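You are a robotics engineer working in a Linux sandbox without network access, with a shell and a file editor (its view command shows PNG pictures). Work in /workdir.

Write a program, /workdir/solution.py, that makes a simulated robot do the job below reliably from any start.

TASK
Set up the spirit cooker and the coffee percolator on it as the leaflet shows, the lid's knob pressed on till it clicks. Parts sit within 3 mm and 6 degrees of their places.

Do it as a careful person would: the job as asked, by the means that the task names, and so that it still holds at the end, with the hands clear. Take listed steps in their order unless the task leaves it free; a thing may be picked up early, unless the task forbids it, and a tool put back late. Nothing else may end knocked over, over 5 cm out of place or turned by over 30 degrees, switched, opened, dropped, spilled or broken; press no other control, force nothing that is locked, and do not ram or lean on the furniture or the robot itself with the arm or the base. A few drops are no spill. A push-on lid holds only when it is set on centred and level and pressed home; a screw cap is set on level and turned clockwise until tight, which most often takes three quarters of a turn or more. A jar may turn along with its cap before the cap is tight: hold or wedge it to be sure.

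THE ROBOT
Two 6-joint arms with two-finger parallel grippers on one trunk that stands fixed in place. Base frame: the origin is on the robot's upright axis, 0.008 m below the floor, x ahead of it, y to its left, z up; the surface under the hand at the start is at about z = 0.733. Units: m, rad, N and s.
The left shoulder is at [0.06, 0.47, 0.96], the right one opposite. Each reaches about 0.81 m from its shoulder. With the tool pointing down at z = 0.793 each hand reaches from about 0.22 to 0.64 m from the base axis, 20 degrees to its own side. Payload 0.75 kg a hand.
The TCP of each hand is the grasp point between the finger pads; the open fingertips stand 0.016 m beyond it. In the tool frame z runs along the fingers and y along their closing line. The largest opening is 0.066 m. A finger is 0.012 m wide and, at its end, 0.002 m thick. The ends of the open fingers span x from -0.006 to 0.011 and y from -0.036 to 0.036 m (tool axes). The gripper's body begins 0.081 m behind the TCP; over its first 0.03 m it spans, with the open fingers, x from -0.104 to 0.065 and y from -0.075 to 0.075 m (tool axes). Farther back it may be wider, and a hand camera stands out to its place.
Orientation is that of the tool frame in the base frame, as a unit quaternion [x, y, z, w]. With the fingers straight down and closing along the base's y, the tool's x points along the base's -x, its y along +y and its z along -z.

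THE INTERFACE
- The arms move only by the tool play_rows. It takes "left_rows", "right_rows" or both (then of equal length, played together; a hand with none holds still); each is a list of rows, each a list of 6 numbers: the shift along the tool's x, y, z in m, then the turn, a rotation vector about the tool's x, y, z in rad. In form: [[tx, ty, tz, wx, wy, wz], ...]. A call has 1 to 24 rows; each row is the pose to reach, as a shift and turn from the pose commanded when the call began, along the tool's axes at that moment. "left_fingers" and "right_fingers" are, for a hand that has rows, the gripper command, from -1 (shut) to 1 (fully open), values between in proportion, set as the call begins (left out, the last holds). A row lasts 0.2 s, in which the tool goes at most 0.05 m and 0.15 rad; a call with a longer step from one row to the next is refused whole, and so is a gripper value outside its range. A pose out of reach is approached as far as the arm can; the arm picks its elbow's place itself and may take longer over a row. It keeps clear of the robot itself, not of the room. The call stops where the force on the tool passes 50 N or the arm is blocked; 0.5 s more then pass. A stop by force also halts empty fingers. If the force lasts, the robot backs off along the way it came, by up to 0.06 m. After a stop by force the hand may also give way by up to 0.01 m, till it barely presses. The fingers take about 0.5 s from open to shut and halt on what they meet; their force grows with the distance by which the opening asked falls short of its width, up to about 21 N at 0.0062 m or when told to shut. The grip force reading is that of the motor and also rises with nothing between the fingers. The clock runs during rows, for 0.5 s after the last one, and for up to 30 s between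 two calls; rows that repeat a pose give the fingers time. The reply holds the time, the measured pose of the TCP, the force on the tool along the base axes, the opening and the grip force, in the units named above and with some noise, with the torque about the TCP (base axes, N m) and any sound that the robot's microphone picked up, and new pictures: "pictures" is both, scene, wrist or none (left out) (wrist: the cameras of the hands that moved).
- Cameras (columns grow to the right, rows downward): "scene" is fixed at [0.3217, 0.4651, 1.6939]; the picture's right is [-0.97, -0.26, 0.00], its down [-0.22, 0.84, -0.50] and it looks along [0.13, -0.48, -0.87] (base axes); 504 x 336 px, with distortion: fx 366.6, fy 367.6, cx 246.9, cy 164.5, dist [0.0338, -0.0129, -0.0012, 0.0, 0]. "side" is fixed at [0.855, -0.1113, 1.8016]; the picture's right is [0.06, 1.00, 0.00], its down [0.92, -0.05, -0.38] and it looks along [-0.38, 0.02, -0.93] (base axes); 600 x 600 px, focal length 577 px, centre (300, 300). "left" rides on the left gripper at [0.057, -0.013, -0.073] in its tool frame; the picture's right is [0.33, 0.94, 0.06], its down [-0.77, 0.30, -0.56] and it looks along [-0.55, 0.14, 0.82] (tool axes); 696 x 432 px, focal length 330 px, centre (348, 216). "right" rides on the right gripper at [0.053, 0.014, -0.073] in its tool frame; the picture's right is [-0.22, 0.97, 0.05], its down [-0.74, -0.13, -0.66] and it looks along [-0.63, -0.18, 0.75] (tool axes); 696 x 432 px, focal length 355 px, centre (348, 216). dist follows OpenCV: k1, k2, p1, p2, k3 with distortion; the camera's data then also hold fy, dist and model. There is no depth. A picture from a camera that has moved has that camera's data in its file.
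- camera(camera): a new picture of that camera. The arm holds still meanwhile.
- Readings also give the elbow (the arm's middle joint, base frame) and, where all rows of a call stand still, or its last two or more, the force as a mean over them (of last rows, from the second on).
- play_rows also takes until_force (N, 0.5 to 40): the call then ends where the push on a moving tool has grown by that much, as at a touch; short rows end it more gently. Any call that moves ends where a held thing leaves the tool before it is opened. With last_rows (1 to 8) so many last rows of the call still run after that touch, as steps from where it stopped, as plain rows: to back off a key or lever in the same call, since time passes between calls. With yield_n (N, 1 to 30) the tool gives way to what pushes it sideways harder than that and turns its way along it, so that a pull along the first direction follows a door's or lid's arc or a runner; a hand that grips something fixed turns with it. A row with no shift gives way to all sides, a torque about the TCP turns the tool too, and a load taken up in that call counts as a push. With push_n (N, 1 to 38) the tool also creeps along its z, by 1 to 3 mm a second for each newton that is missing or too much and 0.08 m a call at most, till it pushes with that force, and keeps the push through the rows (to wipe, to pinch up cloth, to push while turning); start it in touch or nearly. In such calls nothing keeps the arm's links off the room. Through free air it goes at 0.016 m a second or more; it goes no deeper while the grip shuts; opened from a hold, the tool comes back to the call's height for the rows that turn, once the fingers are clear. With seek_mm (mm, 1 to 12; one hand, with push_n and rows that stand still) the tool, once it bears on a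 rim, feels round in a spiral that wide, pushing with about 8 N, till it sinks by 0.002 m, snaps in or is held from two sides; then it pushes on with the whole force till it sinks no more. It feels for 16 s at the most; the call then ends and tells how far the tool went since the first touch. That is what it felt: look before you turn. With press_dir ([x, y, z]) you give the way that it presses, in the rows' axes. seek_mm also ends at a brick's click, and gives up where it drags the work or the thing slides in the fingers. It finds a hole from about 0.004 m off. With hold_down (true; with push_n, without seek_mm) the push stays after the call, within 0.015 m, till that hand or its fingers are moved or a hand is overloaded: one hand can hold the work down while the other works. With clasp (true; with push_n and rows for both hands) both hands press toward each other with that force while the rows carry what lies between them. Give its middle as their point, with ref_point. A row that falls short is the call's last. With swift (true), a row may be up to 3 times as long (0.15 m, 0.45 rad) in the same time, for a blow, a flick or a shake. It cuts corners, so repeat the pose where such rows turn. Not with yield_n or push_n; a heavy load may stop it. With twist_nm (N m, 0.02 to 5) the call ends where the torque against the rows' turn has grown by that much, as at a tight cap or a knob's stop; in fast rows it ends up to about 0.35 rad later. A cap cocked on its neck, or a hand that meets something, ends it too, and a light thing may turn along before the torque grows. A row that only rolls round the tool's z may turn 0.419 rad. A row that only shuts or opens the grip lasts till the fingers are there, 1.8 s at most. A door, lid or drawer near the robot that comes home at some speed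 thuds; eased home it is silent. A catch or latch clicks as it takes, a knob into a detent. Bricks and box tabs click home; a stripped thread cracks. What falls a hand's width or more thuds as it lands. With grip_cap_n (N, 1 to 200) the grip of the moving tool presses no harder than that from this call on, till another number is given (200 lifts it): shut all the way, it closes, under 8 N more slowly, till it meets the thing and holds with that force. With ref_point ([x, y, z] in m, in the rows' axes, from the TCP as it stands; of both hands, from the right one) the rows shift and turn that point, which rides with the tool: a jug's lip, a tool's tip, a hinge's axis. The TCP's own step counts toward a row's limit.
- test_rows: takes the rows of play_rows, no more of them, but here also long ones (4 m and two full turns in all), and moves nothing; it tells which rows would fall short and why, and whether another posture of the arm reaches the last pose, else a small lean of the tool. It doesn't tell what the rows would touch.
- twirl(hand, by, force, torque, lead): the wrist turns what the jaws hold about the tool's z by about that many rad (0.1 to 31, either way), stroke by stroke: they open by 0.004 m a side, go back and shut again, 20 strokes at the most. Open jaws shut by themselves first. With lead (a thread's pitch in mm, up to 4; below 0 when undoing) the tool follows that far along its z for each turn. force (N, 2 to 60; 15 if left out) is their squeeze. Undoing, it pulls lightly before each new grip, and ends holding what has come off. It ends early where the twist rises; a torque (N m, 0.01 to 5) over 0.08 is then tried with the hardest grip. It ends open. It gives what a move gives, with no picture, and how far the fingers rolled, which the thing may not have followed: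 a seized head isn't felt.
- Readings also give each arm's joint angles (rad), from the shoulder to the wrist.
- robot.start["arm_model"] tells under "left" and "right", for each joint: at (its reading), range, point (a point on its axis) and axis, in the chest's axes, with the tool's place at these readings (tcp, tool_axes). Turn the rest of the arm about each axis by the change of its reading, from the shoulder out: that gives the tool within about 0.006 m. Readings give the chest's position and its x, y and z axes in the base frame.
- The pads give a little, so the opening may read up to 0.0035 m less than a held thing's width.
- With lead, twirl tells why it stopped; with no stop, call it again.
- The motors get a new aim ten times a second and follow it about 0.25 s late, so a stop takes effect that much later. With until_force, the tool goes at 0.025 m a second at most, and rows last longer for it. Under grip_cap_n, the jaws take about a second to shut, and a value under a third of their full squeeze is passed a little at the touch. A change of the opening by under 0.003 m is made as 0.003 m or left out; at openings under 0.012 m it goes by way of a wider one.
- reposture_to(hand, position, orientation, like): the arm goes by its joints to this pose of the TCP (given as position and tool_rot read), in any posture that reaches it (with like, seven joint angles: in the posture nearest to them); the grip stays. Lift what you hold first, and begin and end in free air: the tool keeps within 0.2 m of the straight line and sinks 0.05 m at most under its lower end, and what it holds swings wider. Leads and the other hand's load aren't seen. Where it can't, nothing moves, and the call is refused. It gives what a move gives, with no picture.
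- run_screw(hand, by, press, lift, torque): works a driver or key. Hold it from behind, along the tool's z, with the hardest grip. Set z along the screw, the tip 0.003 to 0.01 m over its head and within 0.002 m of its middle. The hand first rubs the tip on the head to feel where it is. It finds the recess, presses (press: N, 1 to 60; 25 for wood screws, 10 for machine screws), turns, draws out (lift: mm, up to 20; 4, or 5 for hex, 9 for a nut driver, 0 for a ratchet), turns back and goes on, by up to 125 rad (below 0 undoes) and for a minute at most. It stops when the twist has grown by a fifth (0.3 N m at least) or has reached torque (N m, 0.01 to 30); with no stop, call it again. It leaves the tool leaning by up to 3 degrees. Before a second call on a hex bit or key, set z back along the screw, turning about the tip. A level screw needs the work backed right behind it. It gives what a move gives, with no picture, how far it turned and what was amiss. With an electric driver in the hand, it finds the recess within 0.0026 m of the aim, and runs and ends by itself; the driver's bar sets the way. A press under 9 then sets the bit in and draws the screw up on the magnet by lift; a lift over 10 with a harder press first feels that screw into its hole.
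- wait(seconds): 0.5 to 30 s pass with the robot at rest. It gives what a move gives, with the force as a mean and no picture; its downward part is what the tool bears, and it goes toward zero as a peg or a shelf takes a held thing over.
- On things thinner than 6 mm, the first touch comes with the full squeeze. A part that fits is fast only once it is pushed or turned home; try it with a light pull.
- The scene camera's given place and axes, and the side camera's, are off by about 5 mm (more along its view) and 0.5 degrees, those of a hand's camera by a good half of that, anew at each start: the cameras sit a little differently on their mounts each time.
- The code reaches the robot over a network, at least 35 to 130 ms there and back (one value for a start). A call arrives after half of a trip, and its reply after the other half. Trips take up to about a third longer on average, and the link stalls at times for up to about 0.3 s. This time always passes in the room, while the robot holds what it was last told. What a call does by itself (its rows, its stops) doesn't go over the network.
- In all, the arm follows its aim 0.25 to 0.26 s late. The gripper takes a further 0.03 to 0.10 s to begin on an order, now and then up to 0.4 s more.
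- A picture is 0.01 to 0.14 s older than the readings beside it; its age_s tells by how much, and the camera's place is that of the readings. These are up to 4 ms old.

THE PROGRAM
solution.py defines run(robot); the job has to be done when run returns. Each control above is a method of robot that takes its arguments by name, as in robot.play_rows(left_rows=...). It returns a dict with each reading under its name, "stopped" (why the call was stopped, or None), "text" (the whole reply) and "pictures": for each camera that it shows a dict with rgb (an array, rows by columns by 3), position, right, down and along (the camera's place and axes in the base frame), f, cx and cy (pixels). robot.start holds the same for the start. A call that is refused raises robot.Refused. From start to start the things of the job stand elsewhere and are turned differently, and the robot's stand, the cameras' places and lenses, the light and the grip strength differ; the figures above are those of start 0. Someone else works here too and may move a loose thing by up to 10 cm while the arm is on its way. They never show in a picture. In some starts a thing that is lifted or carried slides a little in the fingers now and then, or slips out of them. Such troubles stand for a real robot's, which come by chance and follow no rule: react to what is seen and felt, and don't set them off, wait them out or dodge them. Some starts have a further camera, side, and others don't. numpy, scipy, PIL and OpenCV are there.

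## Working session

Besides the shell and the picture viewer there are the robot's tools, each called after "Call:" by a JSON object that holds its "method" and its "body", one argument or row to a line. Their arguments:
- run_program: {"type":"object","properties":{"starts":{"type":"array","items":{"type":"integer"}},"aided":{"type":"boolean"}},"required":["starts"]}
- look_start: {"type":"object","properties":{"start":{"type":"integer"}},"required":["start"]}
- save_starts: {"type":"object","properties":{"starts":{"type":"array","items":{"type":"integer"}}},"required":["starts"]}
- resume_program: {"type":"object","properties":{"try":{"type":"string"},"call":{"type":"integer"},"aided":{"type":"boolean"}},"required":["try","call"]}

Start 0 reads:
time_s: 0.0
left_position: [0.3444, 0.0829, 1.0243]
left_tool_rot: [0.0, 1.0, 0.005, -0.004]
left_force: [0.3, -0.2, -0.1]
left_wrist_torque: [0.02, -0.02, 0.0]
left_width: 0.0659
left_gripper_force: 0.1
left_joint angles: [0.937, 0.449, 0.0, 1.058, 0.0, 1.649, 0.935]
left_elbow: [0.169, 0.3219, 1.2049]
right_position: [0.3624, -0.2087, 1.0389]
right_tool_rot: [-0.001, 1.0, -0.004, -0.006]
right_force: [0.1, 0.2, 0.2]
right_wrist_torque: [0.02, -0.01, 0.02]
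right_width: 0.0659
right_gripper_force: 0.1
right_joint angles: [0.712, 0.147, 0.0, 1.456, 0.002, 1.555, 0.71]
right_elbow: [0.1381, -0.4029, 1.2479]
chest position: [0.0, -0.0002, 0.96]
chest axes: [[1.0, 0.0, 0.0], [0.0, 1.0, 0.0], [0.0, 0.0, 1.0]]
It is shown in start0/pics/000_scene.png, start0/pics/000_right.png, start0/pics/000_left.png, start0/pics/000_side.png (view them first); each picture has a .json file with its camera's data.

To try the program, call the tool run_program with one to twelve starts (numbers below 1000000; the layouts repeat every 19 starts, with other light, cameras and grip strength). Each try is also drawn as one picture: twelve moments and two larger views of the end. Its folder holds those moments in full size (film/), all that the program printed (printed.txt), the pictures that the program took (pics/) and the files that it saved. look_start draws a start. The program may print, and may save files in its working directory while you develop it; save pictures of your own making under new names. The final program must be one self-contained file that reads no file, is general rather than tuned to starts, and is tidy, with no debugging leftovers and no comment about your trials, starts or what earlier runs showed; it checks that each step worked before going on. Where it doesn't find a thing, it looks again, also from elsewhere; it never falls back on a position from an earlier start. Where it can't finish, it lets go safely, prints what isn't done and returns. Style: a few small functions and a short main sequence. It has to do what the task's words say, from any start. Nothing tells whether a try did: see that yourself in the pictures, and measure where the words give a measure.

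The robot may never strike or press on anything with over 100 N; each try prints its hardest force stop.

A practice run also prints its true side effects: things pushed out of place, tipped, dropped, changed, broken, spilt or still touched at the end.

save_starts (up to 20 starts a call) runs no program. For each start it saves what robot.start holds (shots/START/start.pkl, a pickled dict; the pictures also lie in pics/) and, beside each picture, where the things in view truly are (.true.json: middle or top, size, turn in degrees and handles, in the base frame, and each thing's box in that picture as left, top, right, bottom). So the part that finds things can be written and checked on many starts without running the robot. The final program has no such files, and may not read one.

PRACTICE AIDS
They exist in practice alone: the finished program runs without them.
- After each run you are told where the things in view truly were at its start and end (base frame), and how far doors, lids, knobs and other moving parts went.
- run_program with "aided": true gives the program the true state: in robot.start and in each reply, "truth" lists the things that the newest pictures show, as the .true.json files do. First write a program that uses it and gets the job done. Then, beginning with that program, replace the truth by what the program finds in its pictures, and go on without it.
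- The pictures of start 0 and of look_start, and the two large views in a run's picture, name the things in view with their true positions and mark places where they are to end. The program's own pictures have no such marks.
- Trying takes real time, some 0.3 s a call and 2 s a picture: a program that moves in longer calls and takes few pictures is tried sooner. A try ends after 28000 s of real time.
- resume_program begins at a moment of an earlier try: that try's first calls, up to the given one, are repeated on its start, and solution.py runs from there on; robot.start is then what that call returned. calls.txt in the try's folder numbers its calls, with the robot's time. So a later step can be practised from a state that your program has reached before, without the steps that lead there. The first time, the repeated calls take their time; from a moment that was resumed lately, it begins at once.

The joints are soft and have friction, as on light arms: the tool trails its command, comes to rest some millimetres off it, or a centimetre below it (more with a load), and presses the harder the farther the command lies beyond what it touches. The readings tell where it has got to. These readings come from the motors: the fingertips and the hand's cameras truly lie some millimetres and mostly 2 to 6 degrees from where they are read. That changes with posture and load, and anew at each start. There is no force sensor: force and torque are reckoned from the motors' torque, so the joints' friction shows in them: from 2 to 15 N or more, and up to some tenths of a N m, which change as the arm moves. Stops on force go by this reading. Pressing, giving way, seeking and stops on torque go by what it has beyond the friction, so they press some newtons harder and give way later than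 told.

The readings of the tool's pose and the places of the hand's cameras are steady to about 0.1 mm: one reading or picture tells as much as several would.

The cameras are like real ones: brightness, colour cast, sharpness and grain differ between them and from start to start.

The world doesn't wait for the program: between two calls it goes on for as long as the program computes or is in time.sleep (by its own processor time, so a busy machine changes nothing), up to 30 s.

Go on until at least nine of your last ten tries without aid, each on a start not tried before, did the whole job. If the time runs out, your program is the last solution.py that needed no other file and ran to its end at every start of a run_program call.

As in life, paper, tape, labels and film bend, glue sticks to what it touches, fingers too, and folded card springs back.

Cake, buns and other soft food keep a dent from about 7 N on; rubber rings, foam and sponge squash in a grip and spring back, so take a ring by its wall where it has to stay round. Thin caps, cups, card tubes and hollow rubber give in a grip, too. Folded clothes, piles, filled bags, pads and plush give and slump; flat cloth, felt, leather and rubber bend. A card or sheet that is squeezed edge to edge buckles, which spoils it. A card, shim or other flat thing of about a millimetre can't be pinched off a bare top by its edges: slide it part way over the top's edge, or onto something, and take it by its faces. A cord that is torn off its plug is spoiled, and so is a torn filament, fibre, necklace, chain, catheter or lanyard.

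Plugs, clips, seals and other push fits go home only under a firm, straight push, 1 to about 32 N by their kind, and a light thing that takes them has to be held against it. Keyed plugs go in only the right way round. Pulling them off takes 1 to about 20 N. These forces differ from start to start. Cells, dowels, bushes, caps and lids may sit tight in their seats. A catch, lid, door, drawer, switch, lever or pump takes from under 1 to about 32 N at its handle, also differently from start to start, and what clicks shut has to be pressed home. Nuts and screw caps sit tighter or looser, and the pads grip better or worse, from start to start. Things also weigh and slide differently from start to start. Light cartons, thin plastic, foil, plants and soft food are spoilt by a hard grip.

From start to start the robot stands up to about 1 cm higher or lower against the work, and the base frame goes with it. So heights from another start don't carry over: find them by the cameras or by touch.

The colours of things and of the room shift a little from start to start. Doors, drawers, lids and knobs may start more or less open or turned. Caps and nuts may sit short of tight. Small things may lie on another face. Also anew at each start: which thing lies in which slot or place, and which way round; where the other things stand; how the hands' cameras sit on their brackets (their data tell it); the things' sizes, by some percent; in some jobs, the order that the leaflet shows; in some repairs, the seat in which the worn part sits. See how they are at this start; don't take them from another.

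```bash
cd /workdir; ls -laR . | head -50; cat start0/pics/*.json; nproc; free -g; python3 -c "import cv2, numpy, scipy; print(cv2.__version__, numpy.__version__, scipy.__version__)"; pip list 2>/dev/null
```

```text
.:
total 16
drwxr-xr-x  4 agent agent 4096 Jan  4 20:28 .
drwxr-xr-x 22 root  root  4096 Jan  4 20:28 ..
drwxr-xr-x  2 agent agent 4096 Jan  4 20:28 pics
drwxr-xr-x  3 agent agent 4096 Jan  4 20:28 start0

./pics:
total 8
drwxr-xr-x 2 agent agent 4096 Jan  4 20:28 .
drwxr-xr-x 4 agent agent 4096 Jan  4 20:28 ..

./start0:
total 12
drwxr-xr-x 3 agent agent 4096 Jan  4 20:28 .
drwxr-xr-x 4 agent agent 4096 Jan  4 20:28 ..
drwxr-xr-x 2 agent agent 4096 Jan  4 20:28 pics

./start0/pics:
total 1564
drwxr-xr-x 2 agent agent   4096 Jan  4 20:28 .
drwxr-xr-x 3 agent agent   4096 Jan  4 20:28 ..
-rw-r--r-- 1 agent agent    197 Jan  1  1970 000_left.json
-rw-r--r-- 1 agent agent 362989 Jan  1  1970 000_left.png
-rw-r--r-- 1 agent agent    199 Jan  1  1970 000_right.json
-rw-r--r-- 1 agent agent 400198 Jan  1  1970 000_right.png
-rw-r--r-- 1 agent agent    271 Jan  1  1970 000_scene.json
-rw-r--r-- 1 agent agent 291944 Jan  1  1970 000_scene.png
-rw-r--r-- 1 agent agent    196 Jan  1  1970 000_side.json
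-rw-r--r-- 1 agent agent 512102 Jan  1  1970 000_side.png
{"position": [0.2874, 0.0687, 1.0987], "right": [-0.3315, 0.9423, -0.0459], "down": [0.7725, 0.299, 0.5602], "along": [0.5417, 0.1502, -0.827], "f": 329.9, "cx": 348.0, "cy": 216.0, "age_s": 0.041}{"position": [0.3096, -0.1936, 1.1125], "right": [0.2143, 0.975, -0.0586], "down": [0.7514, -0.1263, 0.6476], "along": [0.624, -0.1829, -0.7598], "f": 355.4, "cx": 348.0, "cy": 216.0, "age_s": 0.023}{"position": [0.3217, 0.4651, 1.6939], "right": [-0.9658, -0.2593, 0.0], "down": [-0.2246, 0.8364, -0.5], "along": [0.1297, -0.4829, -0.866], "f": 366.6, "cx": 246.9, "cy": 164.5, "fy": 367.6, "dist": [0.0338, -0.0129, -0.0012, 0.0, 0], "model": "radial", "age_s": 0.062}{"position": [0.855, -0.1113, 1.8016], "right": [0.0562, 0.9984, 0.0], "down": [0.9238, -0.052, -0.3794], "along": [-0.3788, 0.0213, -0.9252], "f": 576.7, "cx": 300.0, "cy": 300.0, "age_s": 0.064}2
               total        used        free      shared  buff/cache   available
Mem:               3           0           3           0           0           3
Swap:              0           0           0
4.12.0 2.3.5 1.16.1
```

View /workdir/start0/pics/000_scene.png

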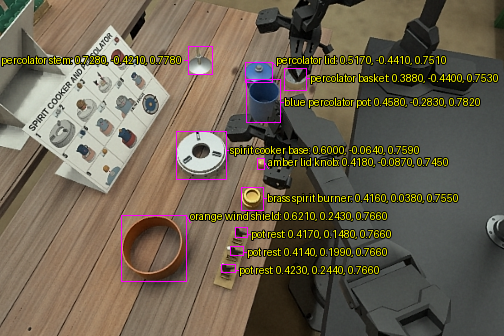

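View /workdir/start0/pics/000_side.png

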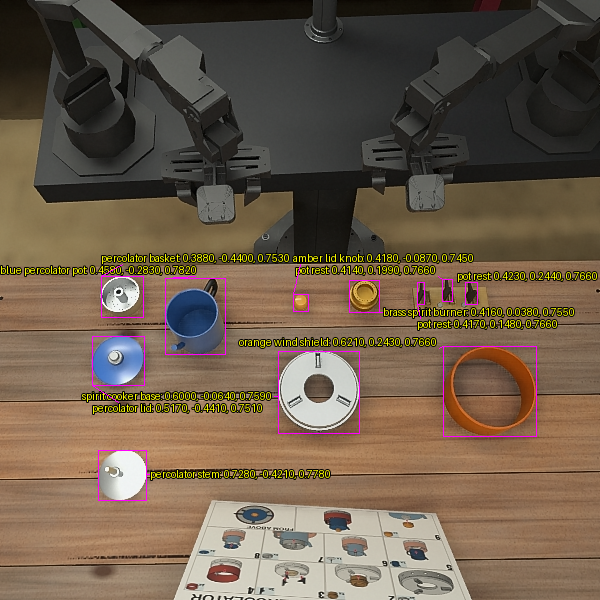

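View /workdir/start0/pics/000_left.png

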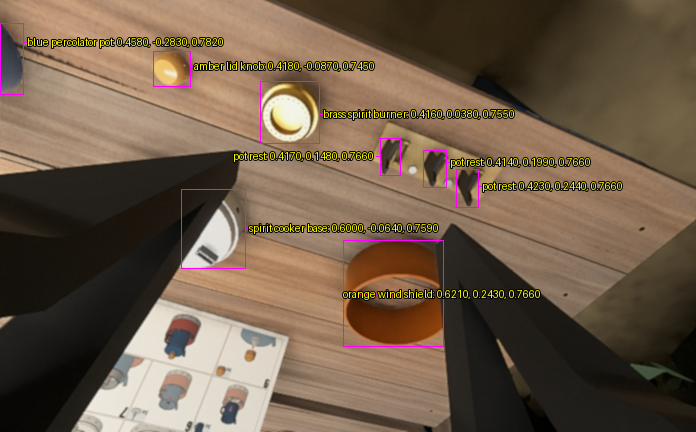

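View /workdir/start0/pics/000_right.png

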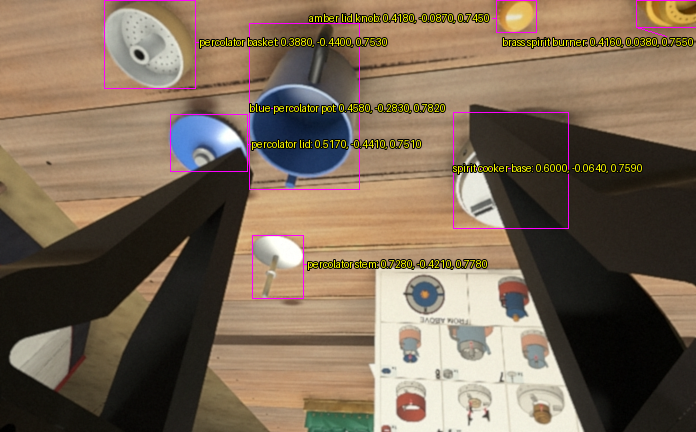

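Call:
{"method": "save_starts", "body": {
  "starts": [0,1,2,3,4,5,6,7,8,9,10,11,12,13,14,15,16,17,18,19]
}}

```text
shots/0: start.pkl, pics/000_scene.true.json, pics/000_right.true.json, pics/000_left.true.json, pics/000_side.true.json
shots/1: start.pkl, pics/000_scene.true.json, pics/000_right.true.json, pics/000_left.true.json, pics/000_side.true.json
shots/2: start.pkl, pics/000_scene.true.json, pics/000_right.true.json, pics/000_left.true.json, pics/000_side.true.json
shots/3: start.pkl, pics/000_scene.true.json, pics/000_right.true.json, pics/000_left.true.json, pics/000_side.true.json
shots/4: start.pkl, pics/000_scene.true.json, pics/000_right.true.json, pics/000_left.true.json, pics/000_side.true.json
shots/5: start.pkl, pics/000_scene.true.json, pics/000_right.true.json, pics/000_left.true.json, pics/000_side.true.json
shots/6: start.pkl, pics/000_scene.true.json, pics/000_right.true.json, pics/000_left.true.json, pics/000_side.true.json
shots/7: start.pkl, pics/000_scene.true.json, pics/000_right.true.json, pics/000_left.true.json, pics/000_side.true.json
shots/8: start.pkl, pics/000_scene.true.json, pics/000_right.true.json, pics/000_left.true.json, pics/000_side.true.json
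shots/9: start.pkl, pics/000_scene.true.json, pics/000_right.true.json, pics/000_left.true.json, pics/000_side.true.json
shots/10: start.pkl, pics/000_scene.true.json, pics/000_right.true.json, pics/000_left.true.json, pics/000_side.true.json
shots/11: start.pkl, pics/000_scene.true.json, pics/000_right.true.json, pics/000_left.true.json, pics/000_side.true.json
shots/12: start.pkl, pics/000_scene.true.json, pics/000_right.true.json, pics/000_left.true.json, pics/000_side.true.json
shots/13: start.pkl, pics/000_scene.true.json, pics/000_right.true.json, pics/000_left.true.json, pics/000_side.true.json
shots/14: start.pkl, pics/000_scene.true.json, pics/000_right.true.json, pics/000_left.true.json, pics/000_side.true.json
shots/15: start.pkl, pics/000_scene.true.json, pics/000_right.true.json, pics/000_left.true.json, pics/000_side.true.json
shots/16: start.pkl, pics/000_scene.true.json, pics/000_right.true.json, pics/000_left.true.json, pics/000_side.true.json
shots/17: start.pkl, pics/000_scene.true.json, pics/000_right.true.json, pics/000_left.true.json, pics/000_side.true.json
shots/18: start.pkl, pics/000_scene.true.json, pics/000_right.true.json, pics/000_left.true.json, pics/000_side.true.json
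shots/19: start.pkl, pics/000_scene.true.json, pics/000_right.true.json, pics/000_left.true.json, pics/000_side.true.json
```

```bash
cd /workdir; ls shots/0 shots/0/pics; cat shots/0/pics/000_side.true.json; echo; python3 -c "
import pickle,pprint
s=pickle.load(open('shots/0/start.pkl','rb'))
for k,v in s.items():
    if k=='pictures':
        for c,p in v.items(): print(c,{a:(b if a!='rgb' else b.shape) for a,b in p.items()})
    else: print(k,':',v)
"
```

```text
shots/0:
pics
start.pkl

shots/0/pics:
000_left.json
000_left.png
000_left.true.json
000_right.json
000_right.png
000_right.true.json
000_scene.json
000_scene.png
000_scene.true.json
000_side.json
000_side.png
000_side.true.json
{"time_s": 0.0, "things": [{"name": "spirit cooker base", "centre": [0.6, -0.064, 0.759], "size": [0.148, 0.148, 0.051], "yaw": -32.0, "tilt": 0, "foot_top_z": [0.733, 0.784], "box": [278, 351, 359, 433]}, {"name": "brass spirit burner", "centre": [0.416, 0.038, 0.755], "size": [0.059, 0.059, 0.043], "yaw": -22.0, "tilt": 0, "foot_top_z": [0.733, 0.776], "box": [349, 280, 379, 312]}, {"name": "pot rest", "centre": [0.423, 0.244, 0.766], "size": [0.032, 0.004, 0.051], "yaw": 9.0, "tilt": 0, "foot_top_z": [0.741, 0.792], "box": [465, 282, 477, 304]}, {"name": "pot rest", "centre": [0.414, 0.199, 0.766], "size": [0.032, 0.004, 0.051], "yaw": -1.0, "tilt": 0, "foot_top_z": [0.741, 0.792], "box": [442, 279, 452, 301]}, {"name": "pot rest", "centre": [0.417, 0.148, 0.766], "size": [0.032, 0.004, 0.051], "yaw": -7.0, "tilt": 0, "foot_top_z": [0.741, 0.792], "box": [417, 282, 424, 304]}, {"name": "orange wind shield", "centre": [0.621, 0.243, 0.766], "size": [0.149, 0.149, 0.067], "yaw": -41.0, "tilt": 0, "foot_top_z": [0.733, 0.8], "box": [443, 346, 536, 436]}, {"name": "blue percolator pot",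 "centre": [0.458, -0.283, 0.782], "size": [0.161, 0.095, 0.099], "yaw": 153.0, "tilt": 0, "foot_top_z": [0.733, 0.832], "box": [165, 278, 225, 354]}, {"name": "percolator stem", "centre": [0.728, -0.421, 0.778], "size": [0.085, 0.085, 0.09], "yaw": 7.0, "tilt": 0, "foot_top_z": [0.733, 0.823], "box": [98, 450, 146, 500]}, {"name": "percolator basket", "centre": [0.388, -0.44, 0.753], "size": [0.075, 0.075, 0.04], "yaw": 11.0, "tilt": 0, "foot_top_z": [0.733, 0.772], "box": [101, 276, 143, 317]}, {"name": "percolator lid", "centre": [0.517, -0.441, 0.751], "size": [0.097, 0.097, 0.037], "yaw": -142.0, "tilt": 0, "foot_top_z": [0.733, 0.769], "box": [92, 336, 144, 385]}, {"name": "amber lid knob", "centre": [0.418, -0.087, 0.745], "size": [0.03, 0.03, 0.024], "yaw": -93.0, "tilt": 0, "foot_top_z": [0.733, 0.757], "box": [293, 294, 308, 311]}]}
stopped : None
text : time_s: 0.0
left_position: [0.3444, 0.0829, 1.0243]
left_tool_rot: [0.0, 1.0, 0.005, -0.004]
left_force: [0.3, -0.2, -0.1]
left_wrist_torque: [0.02, -0.02, 0.0]
left_width: 0.0659
left_gripper_force: 0.1
left_joint angles: [0.937, 0.449, 0.0, 1.058, 0.0, 1.649, 0.935]
left_elbow: [0.169, 0.3219, 1.2049]
right_position: [0.3624, -0.2087, 1.0389]
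right_tool_rot: [-0.001, 1.0, -0.004, -0.006]
right_force: [0.1, 0.2, 0.2]
right_wrist_torque: [0.02, -0.01, 0.02]
right_width: 0.0659
right_gripper_force: 0.1
right_joint angles: [0.712, 0.147, 0.0, 1.456, 0.002, 1.555, 0.71]
right_elbow: [0.1381, -0.4029, 1.2479]
chest position: [0.0, -0.0002, 0.96]
chest axes: [[1.0, 0.0, 0.0], [0.0, 1.0, 0.0], [0.0, 0.0, 1.0]]
time_s : 0.0
left_position : [0.3444, 0.0829, 1.0243]
left_tool_rot : [0.0, 1.0, 0.005, -0.004]
left_force : [0.3, -0.2, -0.1]
left_wrist_torque : [0.02, -0.02, 0.0]
left_width : 0.0659
left_gripper_force : 0.1
left_joint angles : [0.937, 0.449, 0.0, 1.058, 0.0, 1.649, 0.935]
left_elbow : [0.169, 0.3219, 1.2049]
right_position : [0.3624, -0.2087, 1.0389]
right_tool_rot : [-0.001, 1.0, -0.004, -0.006]
right_force : [0.1, 0.2, 0.2]
right_wrist_torque : [0.02, -0.01, 0.02]
right_width : 0.0659
right_gripper_force : 0.1
right_joint angles : [0.712, 0.147, 0.0, 1.456, 0.002, 1.555, 0.71]
right_elbow : [0.1381, -0.4029, 1.2479]
chest position : [0.0, -0.0002, 0.96]
chest axes : [[1.0, 0.0, 0.0], [0.0, 1.0, 0.0], [0.0, 0.0, 1.0]]
scene {'position': array([0.3217, 0.4651, 1.6939]), 'right': array([-0.9658, -0.2593,  0.    ]), 'down': array([-0.2246,  0.8364, -0.5   ]), 'along': array([ 0.1297, -0.4829, -0.866 ]), 'f': 366.6, 'cx': 246.9, 'cy': 164.5, 'fy': 367.6, 'dist': array([ 0.0338, -0.0129, -0.0012,  0.    ,  0.    ]), 'model': 'radial', 'age_s': 0.062, 'rgb': (336, 504, 3)}
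right {'position': array([ 0.3096, -0.1936,  1.1125]), 'right': array([ 0.2143,  0.975 , -0.0586]), 'down': array([ 0.7514, -0.1263,  0.6476]), 'along': array([ 0.624 , -0.1829, -0.7598]), 'f': 355.4, 'cx': 348.0, 'cy': 216.0, 'age_s': 0.023, 'rgb': (432, 696, 3)}
left {'position': array([0.2874, 0.0687, 1.0987]), 'right': array([-0.3315,  0.9423, -0.0459]), 'down': array([0.7725, 0.299 , 0.5602]), 'along': array([ 0.5417,  0.1502, -0.827 ]), 'f': 329.9, 'cx': 348.0, 'cy': 216.0, 'age_s': 0.041, 'rgb': (432, 696, 3)}
side {'position': array([ 0.855 , -0.1113,  1.8016]), 'right': array([0.0562, 0.9984, 0.    ]), 'down': array([ 0.9238, -0.052 , -0.3794]), 'along': array([-0.3788,  0.0213, -0.9252]), 'f': 576.7, 'cx': 300.0, 'cy': 300.0, 'age_s': 0.064, 'rgb': (600, 600, 3)}
arm_model : {'left': {'at': [0.93724, 0.44803, 0.0, 1.05715, -0.00052, 1.64951, 0.93585], 'range': [[-3.05433, 3.05433], [-1.81514, 1.22173], [0.0, 0.0], [0.03491, 3.10669], [-3.05433, 3.05433], [-1.8326, 2.19911], [-3.05433, 3.05433]], 'point': [[0.06, 0.47, -0.048], [0.06, 0.47, 0.0], [0.06, 0.47, 0.0], [0.1687, 0.322, 0.2446], [0.2868, 0.1611, 0.2577], [0.3459, 0.0807, 0.2642], [0.3451, 0.0819, 0.1595]], 'axis': [[0.0, 0.0, -1.0], [0.806, 0.592, 0.0], [0.0, 0.0, 0.0], [0.806, 0.592, 0.0], [-0.5907, 0.8042, -0.0655], [0.8059, 0.592, 0.0006], [0.0073, -0.011, 0.9999]], 'slides': [False, False, False, False, False, False, False], 'tcp': [0.3445, 0.0829, 0.0645], 'tool_axes': [[-1.0, 0.0007, 0.0066], [0.0007, 0.9999, 0.011], [-0.0065, 0.011, -0.9999]]}, 'right': {'at': [0.71175, 0.14678, 0.0, 1.45508, 0.00209, 1.55526, 0.71], 'range': [[-3.05433, 3.05433], [-1.81514, 1.22173], [0.0, 0.0], [0.03491, 3.10669], [-3.05433, 3.05433], [-1.8326, 2.19911], [-3.05433, 3.05433]], 'point': [[0.06, -0.47, -0.0481],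 [0.06, -0.47, 0.0], [0.06, -0.47, 0.0], [0.1378, -0.4028, 0.2881], [0.2892, -0.2723, 0.2818], [0.3649, -0.207, 0.2787], [0.3635, -0.2079, 0.174]], 'axis': [[0.0, 0.0, 1.0], [-0.6532, 0.7572, 0.0], [0.0, 0.0, 0.0], [-0.6532, 0.7572, 0.0], [0.7568, 0.6529, -0.0311], [-0.6532, 0.7572, 0.0021], [-0.0132, -0.0086, -0.9999]], 'slides': [False, False, False, False, False, False, False], 'tcp': [0.3623, -0.2087, 0.079], 'tool_axes': [[-0.9999, -0.001, 0.0124], [-0.0011, 1.0, -0.0086], [-0.0124, -0.0086, -0.9999]]}}
```

```bash
cd /workdir; mkdir -p v; cat > m.py <<'E'
import pickle,numpy as np,cv2,json,glob
from PIL import Image
def load(s): return pickle.load(open(f'shots/{s}/start.pkl','rb'))
def truth(s):
    T={}
    for f in glob.glob(f'shots/{s}/pics/*.true.json'):
        for t in json.load(open(f))['things']:
            T[(t['name'],tuple(t['centre']))]=t
    return list(T.values())
def grid(ims,n):
    h=max(i.shape[0] for i in ims);w=max(i.shape[1] for i in ims)
    r=(len(ims)+n-1)//n
    o=np.zeros((r*h,n*w,3),np.uint8)
    for k,i in enumerate(ims): o[k//n*h:k//n*h+i.shape[0],k%n*w:k%n*w+i.shape[1]]=i
    return o
def save(n,a): Image.fromarray(a).save('v/'+n+'.png')
E
python3 -c "
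from m import *
S=[load(s) for s in range(20)]
for s in range(20): print(s,list(S[s]['pictures']), S[s]['pictures']['scene']['position'],S[s]['pictures']['side']['position'],S[s]['left_position'],S[s]['right_position'])
save('a',grid([S[s]['pictures']['side']['rgb'][200:] for s in range(0,9)],3))
save('b',grid([S[s]['pictures']['side']['rgb'][200:] for s in range(9,20)],3))
save('c',grid([S[s]['pictures']['scene']['rgb'] for s in range(0,12)],3))
for s in range(20):
  print(s)
  for t in sorted(truth(s),key=lambda t:t['name'].split()[-1]): print('  ',t['name'],t['centre'],t['size'],t['yaw'],t['tilt'],t['foot_top_z'])
" > o.txt; head -130 o.txt
```

```text
0 ['scene', 'right', 'left', 'side'] [0.3217 0.4651 1.6939] [ 0.855  -0.1113  1.8016] [0.3444, 0.0829, 1.0243] [0.3624, -0.2087, 1.0389]
1 ['scene', 'right', 'left', 'side'] [ 0.2368 -1.0367  1.443 ] [0.0064 0.0299 2.1605] [0.4098, 0.0833, 0.9601] [0.3215, -0.1487, 1.0103]
2 ['scene', 'right', 'left', 'side'] [ 0.2952 -0.7097  1.6378] [-0.0726  0.1658  2.1799] [0.3094, 0.1728, 1.0538] [0.2781, -0.0837, 1.0524]
3 ['scene', 'right', 'left', 'side'] [ 0.3197 -0.837   1.6037] [ 0.1113 -0.1353  1.8239] [0.3286, 0.1312, 0.9932] [0.3388, -0.1031, 0.9861]
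4 ['scene', 'right', 'left', 'side'] [-0.82   -1.0105  1.8568] [0.0795 0.0198 2.2193] [0.4031, 0.2107, 0.9876] [0.2711, -0.103, 1.0653]
5 ['scene', 'right', 'left', 'side'] [ 0.0997 -0.8057  1.9497] [ 0.0836 -0.0094  2.16  ] [0.3421, 0.092, 1.0253] [0.3987, -0.2535, 1.0155]
6 ['scene', 'right', 'left', 'side'] [ 0.1383 -0.7516  1.4432] [ 0.1528 -0.0648  1.7877] [0.3147, 0.1624, 1.0667] [0.3344, -0.1151, 0.9965]
7 ['scene', 'right', 'left', 'side'] [-0.1833  0.4403  1.9622] [ 0.0963 -0.1432  1.8437] [0.3766, 0.1824, 1.0091] [0.2734, -0.0981, 1.0722]
8 ['scene', 'right', 'left', 'side'] [-0.0312 -1.1875  1.571 ] [ 0.3037 -0.3898  1.8307] [0.2881, 0.0352, 1.0545] [0.4097, -0.3228, 0.9883]
9 ['scene', 'right', 'left', 'side'] [-0.2242  0.6624  2.2043] [ 0.2195 -0.3251  1.8447] [0.2907, 0.0049, 1.066] [0.363, -0.2865, 1.0409]
10 ['scene', 'right', 'left', 'side'] [0.2159 0.5568 1.6096] [ 0.2952 -0.3714  1.7709] [0.3753, 0.3014, 0.9823] [0.2828, -0.0618, 0.9525]
11 ['scene', 'right', 'left', 'side'] [ 0.1016 -0.8431  1.3874] [ 0.1096 -0.1865  1.8213] [0.3343, 0.1167, 1.0468] [0.3596, -0.2126, 1.0203]
12 ['scene', 'right', 'left', 'side'] [0.264  0.7777 1.4082] [0.2794 0.31   1.7957] [0.3944, 0.2137, 0.9984] [0.4059, -0.2024, 0.9897]
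13 ['scene', 'right', 'left', 'side'] [ 0.1169 -1.0578  1.7314] [-0.0473 -0.0858  2.1309] [0.3719, 0.1923, 1.0292] [0.3342, -0.1171, 1.0439]
14 ['scene', 'right', 'left', 'side'] [ 0.5227 -0.6388  1.6357] [ 0.1055 -0.1222  1.7934] [0.3627, 0.2093, 1.0418] [0.2764, -0.0874, 1.0759]
15 ['scene', 'right', 'left', 'side'] [ 0.2049 -0.8418  1.5618] [ 0.2203 -0.1138  1.8567] [0.3365, 0.1118, 1.0166] [0.2662, -0.1146, 1.0758]
16 ['scene', 'right', 'left', 'side'] [0.0196 1.0178 1.5463] [ 0.0992 -0.0427  1.8279] [0.3628, 0.2074, 1.0264] [0.4043, -0.1062, 0.964]
17 ['scene', 'right', 'left', 'side'] [0.6623 0.323  1.6831] [0.1816 0.5419 1.975 ] [0.2852, 0.0524, 1.0561] [0.4469, -0.3541, 1.0264]
18 ['scene', 'right', 'left', 'side'] [-0.0668 -1.1173  2.1914] [ 0.2612 -0.2388  1.8351] [0.3498, 0.0552, 1.0066] [0.3098, -0.1711, 1.0849]
19 ['scene', 'right', 'left', 'side'] [0.2697 0.9947 1.636 ] [ 0.6927 -0.0364  1.8543] [0.3448, 0.0822, 1.0062] [0.3316, -0.2552, 1.0895]
0
   spirit cooker base [0.6, -0.064, 0.759] [0.148, 0.148, 0.051] -32.0 0 [0.733, 0.784]
   percolator basket [0.388, -0.44, 0.753] [0.075, 0.075, 0.04] 11.0 0 [0.733, 0.772]
   brass spirit burner [0.416, 0.038, 0.755] [0.059, 0.059, 0.043] -22.0 0 [0.733, 0.776]
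   amber lid knob [0.418, -0.087, 0.745] [0.03, 0.03, 0.024] -93.0 0 [0.733, 0.757]
   percolator lid [0.517, -0.441, 0.751] [0.097, 0.097, 0.037] -142.0 0 [0.733, 0.769]
   blue percolator pot [0.458, -0.283, 0.782] [0.161, 0.095, 0.099] 153.0 0 [0.733, 0.832]
   pot rest [0.423, 0.244, 0.766] [0.032, 0.004, 0.051] 9.0 0 [0.741, 0.792]
   pot rest [0.414, 0.199, 0.766] [0.032, 0.004, 0.051] -1.0 0 [0.741, 0.792]
   pot rest [0.417, 0.148, 0.766] [0.032, 0.004, 0.051] -7.0 0 [0.741, 0.792]
   orange wind shield [0.621, 0.243, 0.766] [0.149, 0.149, 0.067] -41.0 0 [0.733, 0.8]
   percolator stem [0.728, -0.421, 0.778] [0.085, 0.085, 0.09] 7.0 0 [0.733, 0.823]
1
   spirit cooker base [0.543, -0.134, 0.754] [0.148, 0.148, 0.051] -56.0 0 [0.728, 0.78]
   percolator basket [0.341, -0.086, 0.748] [0.075, 0.075, 0.039] -49.0 0 [0.728, 0.768]
   brass spirit burner [0.316, -0.51, 0.75] [0.059, 0.059, 0.043] -86.0 0 [0.728, 0.772]
   amber lid knob [0.477, -0.329, 0.74] [0.03, 0.03, 0.024] -64.0 0 [0.728, 0.752]
   percolator lid [0.445, -0.644, 0.747] [0.097, 0.097, 0.036] -139.0 0 [0.728, 0.765]
   blue percolator pot [0.544, 0.165, 0.778] [0.16, 0.095, 0.099] 58.0 0 [0.728, 0.827]
   pot rest [0.285, 0.13, 0.762] [0.032, 0.004, 0.051] 20.0 0 [0.736, 0.788]
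   pot rest [0.31, 0.065, 0.762] [0.032, 0.004, 0.051] 7.0 0 [0.736, 0.788]
   pot rest [0.296, 0.016, 0.762] [0.032, 0.004, 0.051] -10.0 0 [0.736, 0.788]
   orange wind shield [0.525, -0.479, 0.762] [0.149, 0.149, 0.067] -171.0 0 [0.728, 0.795]
   percolator stem [0.35, -0.339, 0.773] [0.085, 0.085, 0.09] 4.0 0 [0.728, 0.818]
2
   spirit cooker base [0.534, -0.02, 0.744] [0.141, 0.141, 0.049] -159.0 0 [0.719, 0.768]
   percolator basket [0.353, -0.041, 0.738] [0.071, 0.071, 0.037] -127.0 0 [0.719, 0.757]
   brass spirit burner [0.435, 0.434, 0.74] [0.056, 0.056, 0.041] -101.0 0 [0.719, 0.76]
   amber lid knob [0.364, 0.14, 0.73] [0.028, 0.028, 0.022] 101.0 0 [0.719, 0.742]
   percolator lid [0.683, -0.381, 0.737] [0.092, 0.092, 0.035] 48.0 0 [0.719, 0.754]
   blue percolator pot [0.64, -0.208, 0.766] [0.152, 0.09, 0.094] -105.0 0 [0.719, 0.813]
   pot rest [0.32, 0.31, 0.751] [0.03, 0.004, 0.049] 12.0 0 [0.727, 0.775]
   pot rest [0.331, 0.283, 0.751] [0.03, 0.004, 0.049] 6.0 0 [0.727, 0.775]
   pot rest [0.322, 0.262, 0.751] [0.03, 0.004, 0.049] 6.0 0 [0.727, 0.775]
   orange wind shield [0.51, 0.247, 0.751] [0.142, 0.142, 0.064] -61.0 0 [0.719, 0.783]
   percolator stem [0.485, -0.244, 0.762] [0.081, 0.081, 0.085] -134.0 0 [0.719, 0.805]
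3
   spirit cooker base [0.548, -0.121, 0.753] [0.141, 0.141, 0.049] -4.0 0 [0.728, 0.777]
   percolator basket [0.361, -0.071, 0.747] [0.072, 0.072, 0.038] 37.0 0 [0.728, 0.766]
   brass spirit burner [0.397, -0.463, 0.749] [0.056, 0.056, 0.041] 136.0 0 [0.728, 0.77]
   amber lid knob [0.276, 0.033, 0.739] [0.028, 0.028, 0.023] 38.0 0 [0.728, 0.751]
   percolator lid [0.476, -0.305, 0.746] [0.092, 0.092, 0.035] -22.0 0 [0.728, 0.763]
   blue percolator pot [0.578, 0.114, 0.775] [0.153, 0.09, 0.094] 35.0 0 [0.728, 0.822]
   pot rest [0.287, 0.185, 0.76] [0.03, 0.004, 0.049] -8.0 0 [0.736, 0.785]
   pot rest [0.287, 0.146, 0.76] [0.03, 0.004, 0.049] -2.0 0 [0.736, 0.785]
   pot rest [0.288, 0.078, 0.76] [0.03, 0.004, 0.049] 3.0 0 [0.736, 0.785]
   orange wind shield [0.564, -0.46, 0.76] [0.142, 0.142, 0.064] -56.0 0 [0.728, 0.792]
   percolator stem [0.326, -0.25, 0.771] [0.081, 0.081, 0.086] 61.0 0 [0.728, 0.814]
4
   spirit cooker base [0.475, -0.078, 0.754] [0.148, 0.148, 0.051] 54.0 0 [0.728, 0.78]
   percolator basket [0.365, -0.39, 0.748] [0.075, 0.075, 0.039] -73.0 0 [0.728, 0.768]
   brass spirit burner [0.311, -0.188, 0.75] [0.059, 0.059, 0.043] 88.0 0 [0.728, 0.772]
   amber lid knob [0.322, -0.036, 0.74] [0.03, 0.03, 0.024] 54.0 0 [0.728, 0.752]
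   percolator lid [0.417, -0.552, 0.747] [0.097, 0.097, 0.036] -58.0 0 [0.728, 0.765]
   blue percolator pot [0.533, 0.106, 0.778] [0.16, 0.095, 0.098] 9.0 0 [0.728, 0.827]
   pot rest [0.356, 0.257, 0.762] [0.032, 0.004, 0.051] 0.0 0 [0.736, 0.788]
   pot rest [0.353, 0.206, 0.762] [0.032, 0.004, 0.051] -14.0 0 [0.736, 0.788]
   pot rest [0.346, 0.169, 0.762] [0.032, 0.004, 0.051] -5.0 0 [0.736, 0.788]
   orange wind shield [0.543, -0.291, 0.762] [0.149, 0.149, 0.067] 89.0 0 [0.728, 0.795]
   percolator stem [0.337, -0.297, 0.773] [0.085, 0.085, 0.09] -119.0 0 [0.728, 0.818]
5
   spirit cooker base [0.508, -0.029, 0.755] [0.141, 0.141, 0.049] 110.0 0 [0.73, 0.779]
   percolator basket [0.355, -0.45, 0.749] [0.071, 0.071, 0.038] -91.0 0 [0.73, 0.768]
   brass spirit burner [0.273, 0.093, 0.751] [0.056, 0.056, 0.041] 62.0 0 [0.73, 0.771]
   amber lid knob [0.351, -0.197, 0.741] [0.028, 0.028, 0.023] -15.0 0 [0.73, 0.753]
   percolator lid [0.479, -0.418, 0.748] [0.092, 0.092, 0.035] 8.0 0 [0.73, 0.765]
   blue percolator pot [0.514, -0.221, 0.777] [0.152, 0.09, 0.094] -172.0 0 [0.73, 0.824]
   pot rest [0.296, 0.238, 0.762] [0.03, 0.004, 0.049] -8.0 0 [0.738, 0.786]
   pot rest [0.286, 0.204, 0.762] [0.03, 0.004, 0.049] 0.0 0 [0.738, 0.786]
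   pot rest [0.293, 0.182, 0.762] [0.03, 0.004, 0.049] 0.0 0 [0.738, 0.786]
   orange wind shield [0.472, 0.197, 0.762] [0.142, 0.142, 0.064] 28.0 0 [0.73, 0.794]
   percolator stem [0.365, -0.115, 0.773] [0.081, 0.081, 0.085] 91.0 0 [0.73, 0.816]
6
   spirit cooker base [0.494, 0.011, 0.742] [0.139, 0.139, 0.048] 158.0 0 [0.718, 0.766]
   percolator basket [0.55, -0.363, 0.736] [0.071, 0.071, 0.037] 112.0 0 [0.717, 0.755]
   brass spirit burner [0.324, 0.116, 0.738] [0.056, 0.056, 0.041] 142.0 0 [0.717, 0.758]
   amber lid knob [0.366, -0.042, 0.729] [0.028, 0.028, 0.022] -65.0 0 [0.717, 0.74]
   percolator lid [0.385, -0.439, 0.735] [0.091, 0.091, 0.034] 75.0 0 [0.717, 0.752]
   blue percolator pot [0.588, -0.161, 0.764] [0.151, 0.089, 0.093] 4.0 0 [0.717, 0.81]
   pot rest [0.321, 0.29, 0.749] [0.03, 0.004, 0.048] 13.0 0 [0.725, 0.773]
   pot rest [0.33, 0.219, 0.749] [0.03, 0.004, 0.048] 17.0 0 [0.725, 0.773]
   pot rest [0.344, 0.174, 0.749] [0.03, 0.004, 0.048] 4.0 0 [0.725, 0.773]
   orange wind shield [0.497, 0.299, 0.749] [0.14, 0.14, 0.063] -160.0 0 [0.717, 0.781]
   percolator stem [0.45, -0.226, 0.76] [0.08, 0.08, 0.085] -63.0 0 [0.717, 0.802]
7
   spirit cooker base [0.51, 0.015, 0.746] [0.148, 0.148, 0.051] 103.0 0 [0.72, 0.771]
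   percolator basket [0.363, -0.321, 0.74] [0.075, 0.075, 0.039] 166.0 0 [0.72, 0.759]
   brass spirit burner [0.294, 0.07, 0.742] [0.059, 0.059, 0.043] 7.0 0 [0.72, 0.763]
   amber lid knob [0.234, 0.215, 0.732] [0.03, 0.03, 0.024] -124.0 0 [0.72, 0.744]
   percolator lid [0.383, -0.477, 0.738] [0.096, 0.096, 0.036] 141.0 0 [0.72, 0.756]
   blue percolator pot [0.566, -0.225, 0.769] [0.16, 0.095, 0.098] 50.0 0 [0.72, 0.818]
   pot rest [0.285, 0.269, 0.753] [0.032, 0.004, 0.051] 6.0 0 [0.728, 0.779]
   pot rest [0.288, 0.241, 0.753] [0.032, 0.004, 0.051] -4.0 0 [0.728, 0.779]
   pot rest [0.294, 0.175, 0.753] [0.032, 0.004, 0.051] 6.0 0 [0.728, 0.779]
   orange wind shield [0.524, 0.2, 0.753] [0.149, 0.149, 0.067] 85.0 0 [0.72, 0.787]
   percolator stem [0.393, -0.211, 0.765] [0.085, 0.085, 0.09] 39.0 0 [0.72, 0.81]
8
   spirit cooker base [0.541, -0.061, 0.759] [0.14, 0.14, 0.049] 81.0 0 [0.734, 0.783]
   percolator basket [0.401, -0.523, 0.753] [0.071, 0.071, 0.037] -136.0 0 [0.734, 0.772]
   brass spirit burner [0.362, -0.065, 0.755] [0.056, 0.056, 0.041] 41.0 0 [0.734, 0.775]
   amber lid knob [0.387, -0.164, 0.745] [0.028, 0.028, 0.022] 69.0 0 [0.734, 0.757]
   percolator lid [0.628, -0.493, 0.752] [0.092, 0.092, 0.035] 52.0 0 [0.734, 0.769]
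   blue percolator pot [0.392, -0.331, 0.781] [0.152, 0.09, 0.094] -70.0 0 [0.734, 0.828]
   pot rest [0.386, 0.214, 0.766] [0.03, 0.004, 0.049] -5.0 0 [0.742, 0.79]
   pot rest [0.394, 0.171, 0.766] [0.03, 0.004, 0.049] 14.0 0 [0.742, 0.79]
   pot rest [0.395, 0.122, 0.766] [0.03, 0.004, 0.049] 8.0 0 [0.742, 0.79]
   orange wind shield [0.608, -0.309, 0.766] [0.141, 0.141, 0.064] -46.0 0 [0.734, 0.798]
   percolator stem [0.589, 0.143, 0.777] [0.081, 0.081, 0.085] 32.0 0 [0.734, 0.819]
9
   spirit cooker base [0.532, -0.119, 0.745] [0.151, 0.151, 0.052] -94.0 0 [0.719, 0.771]
```

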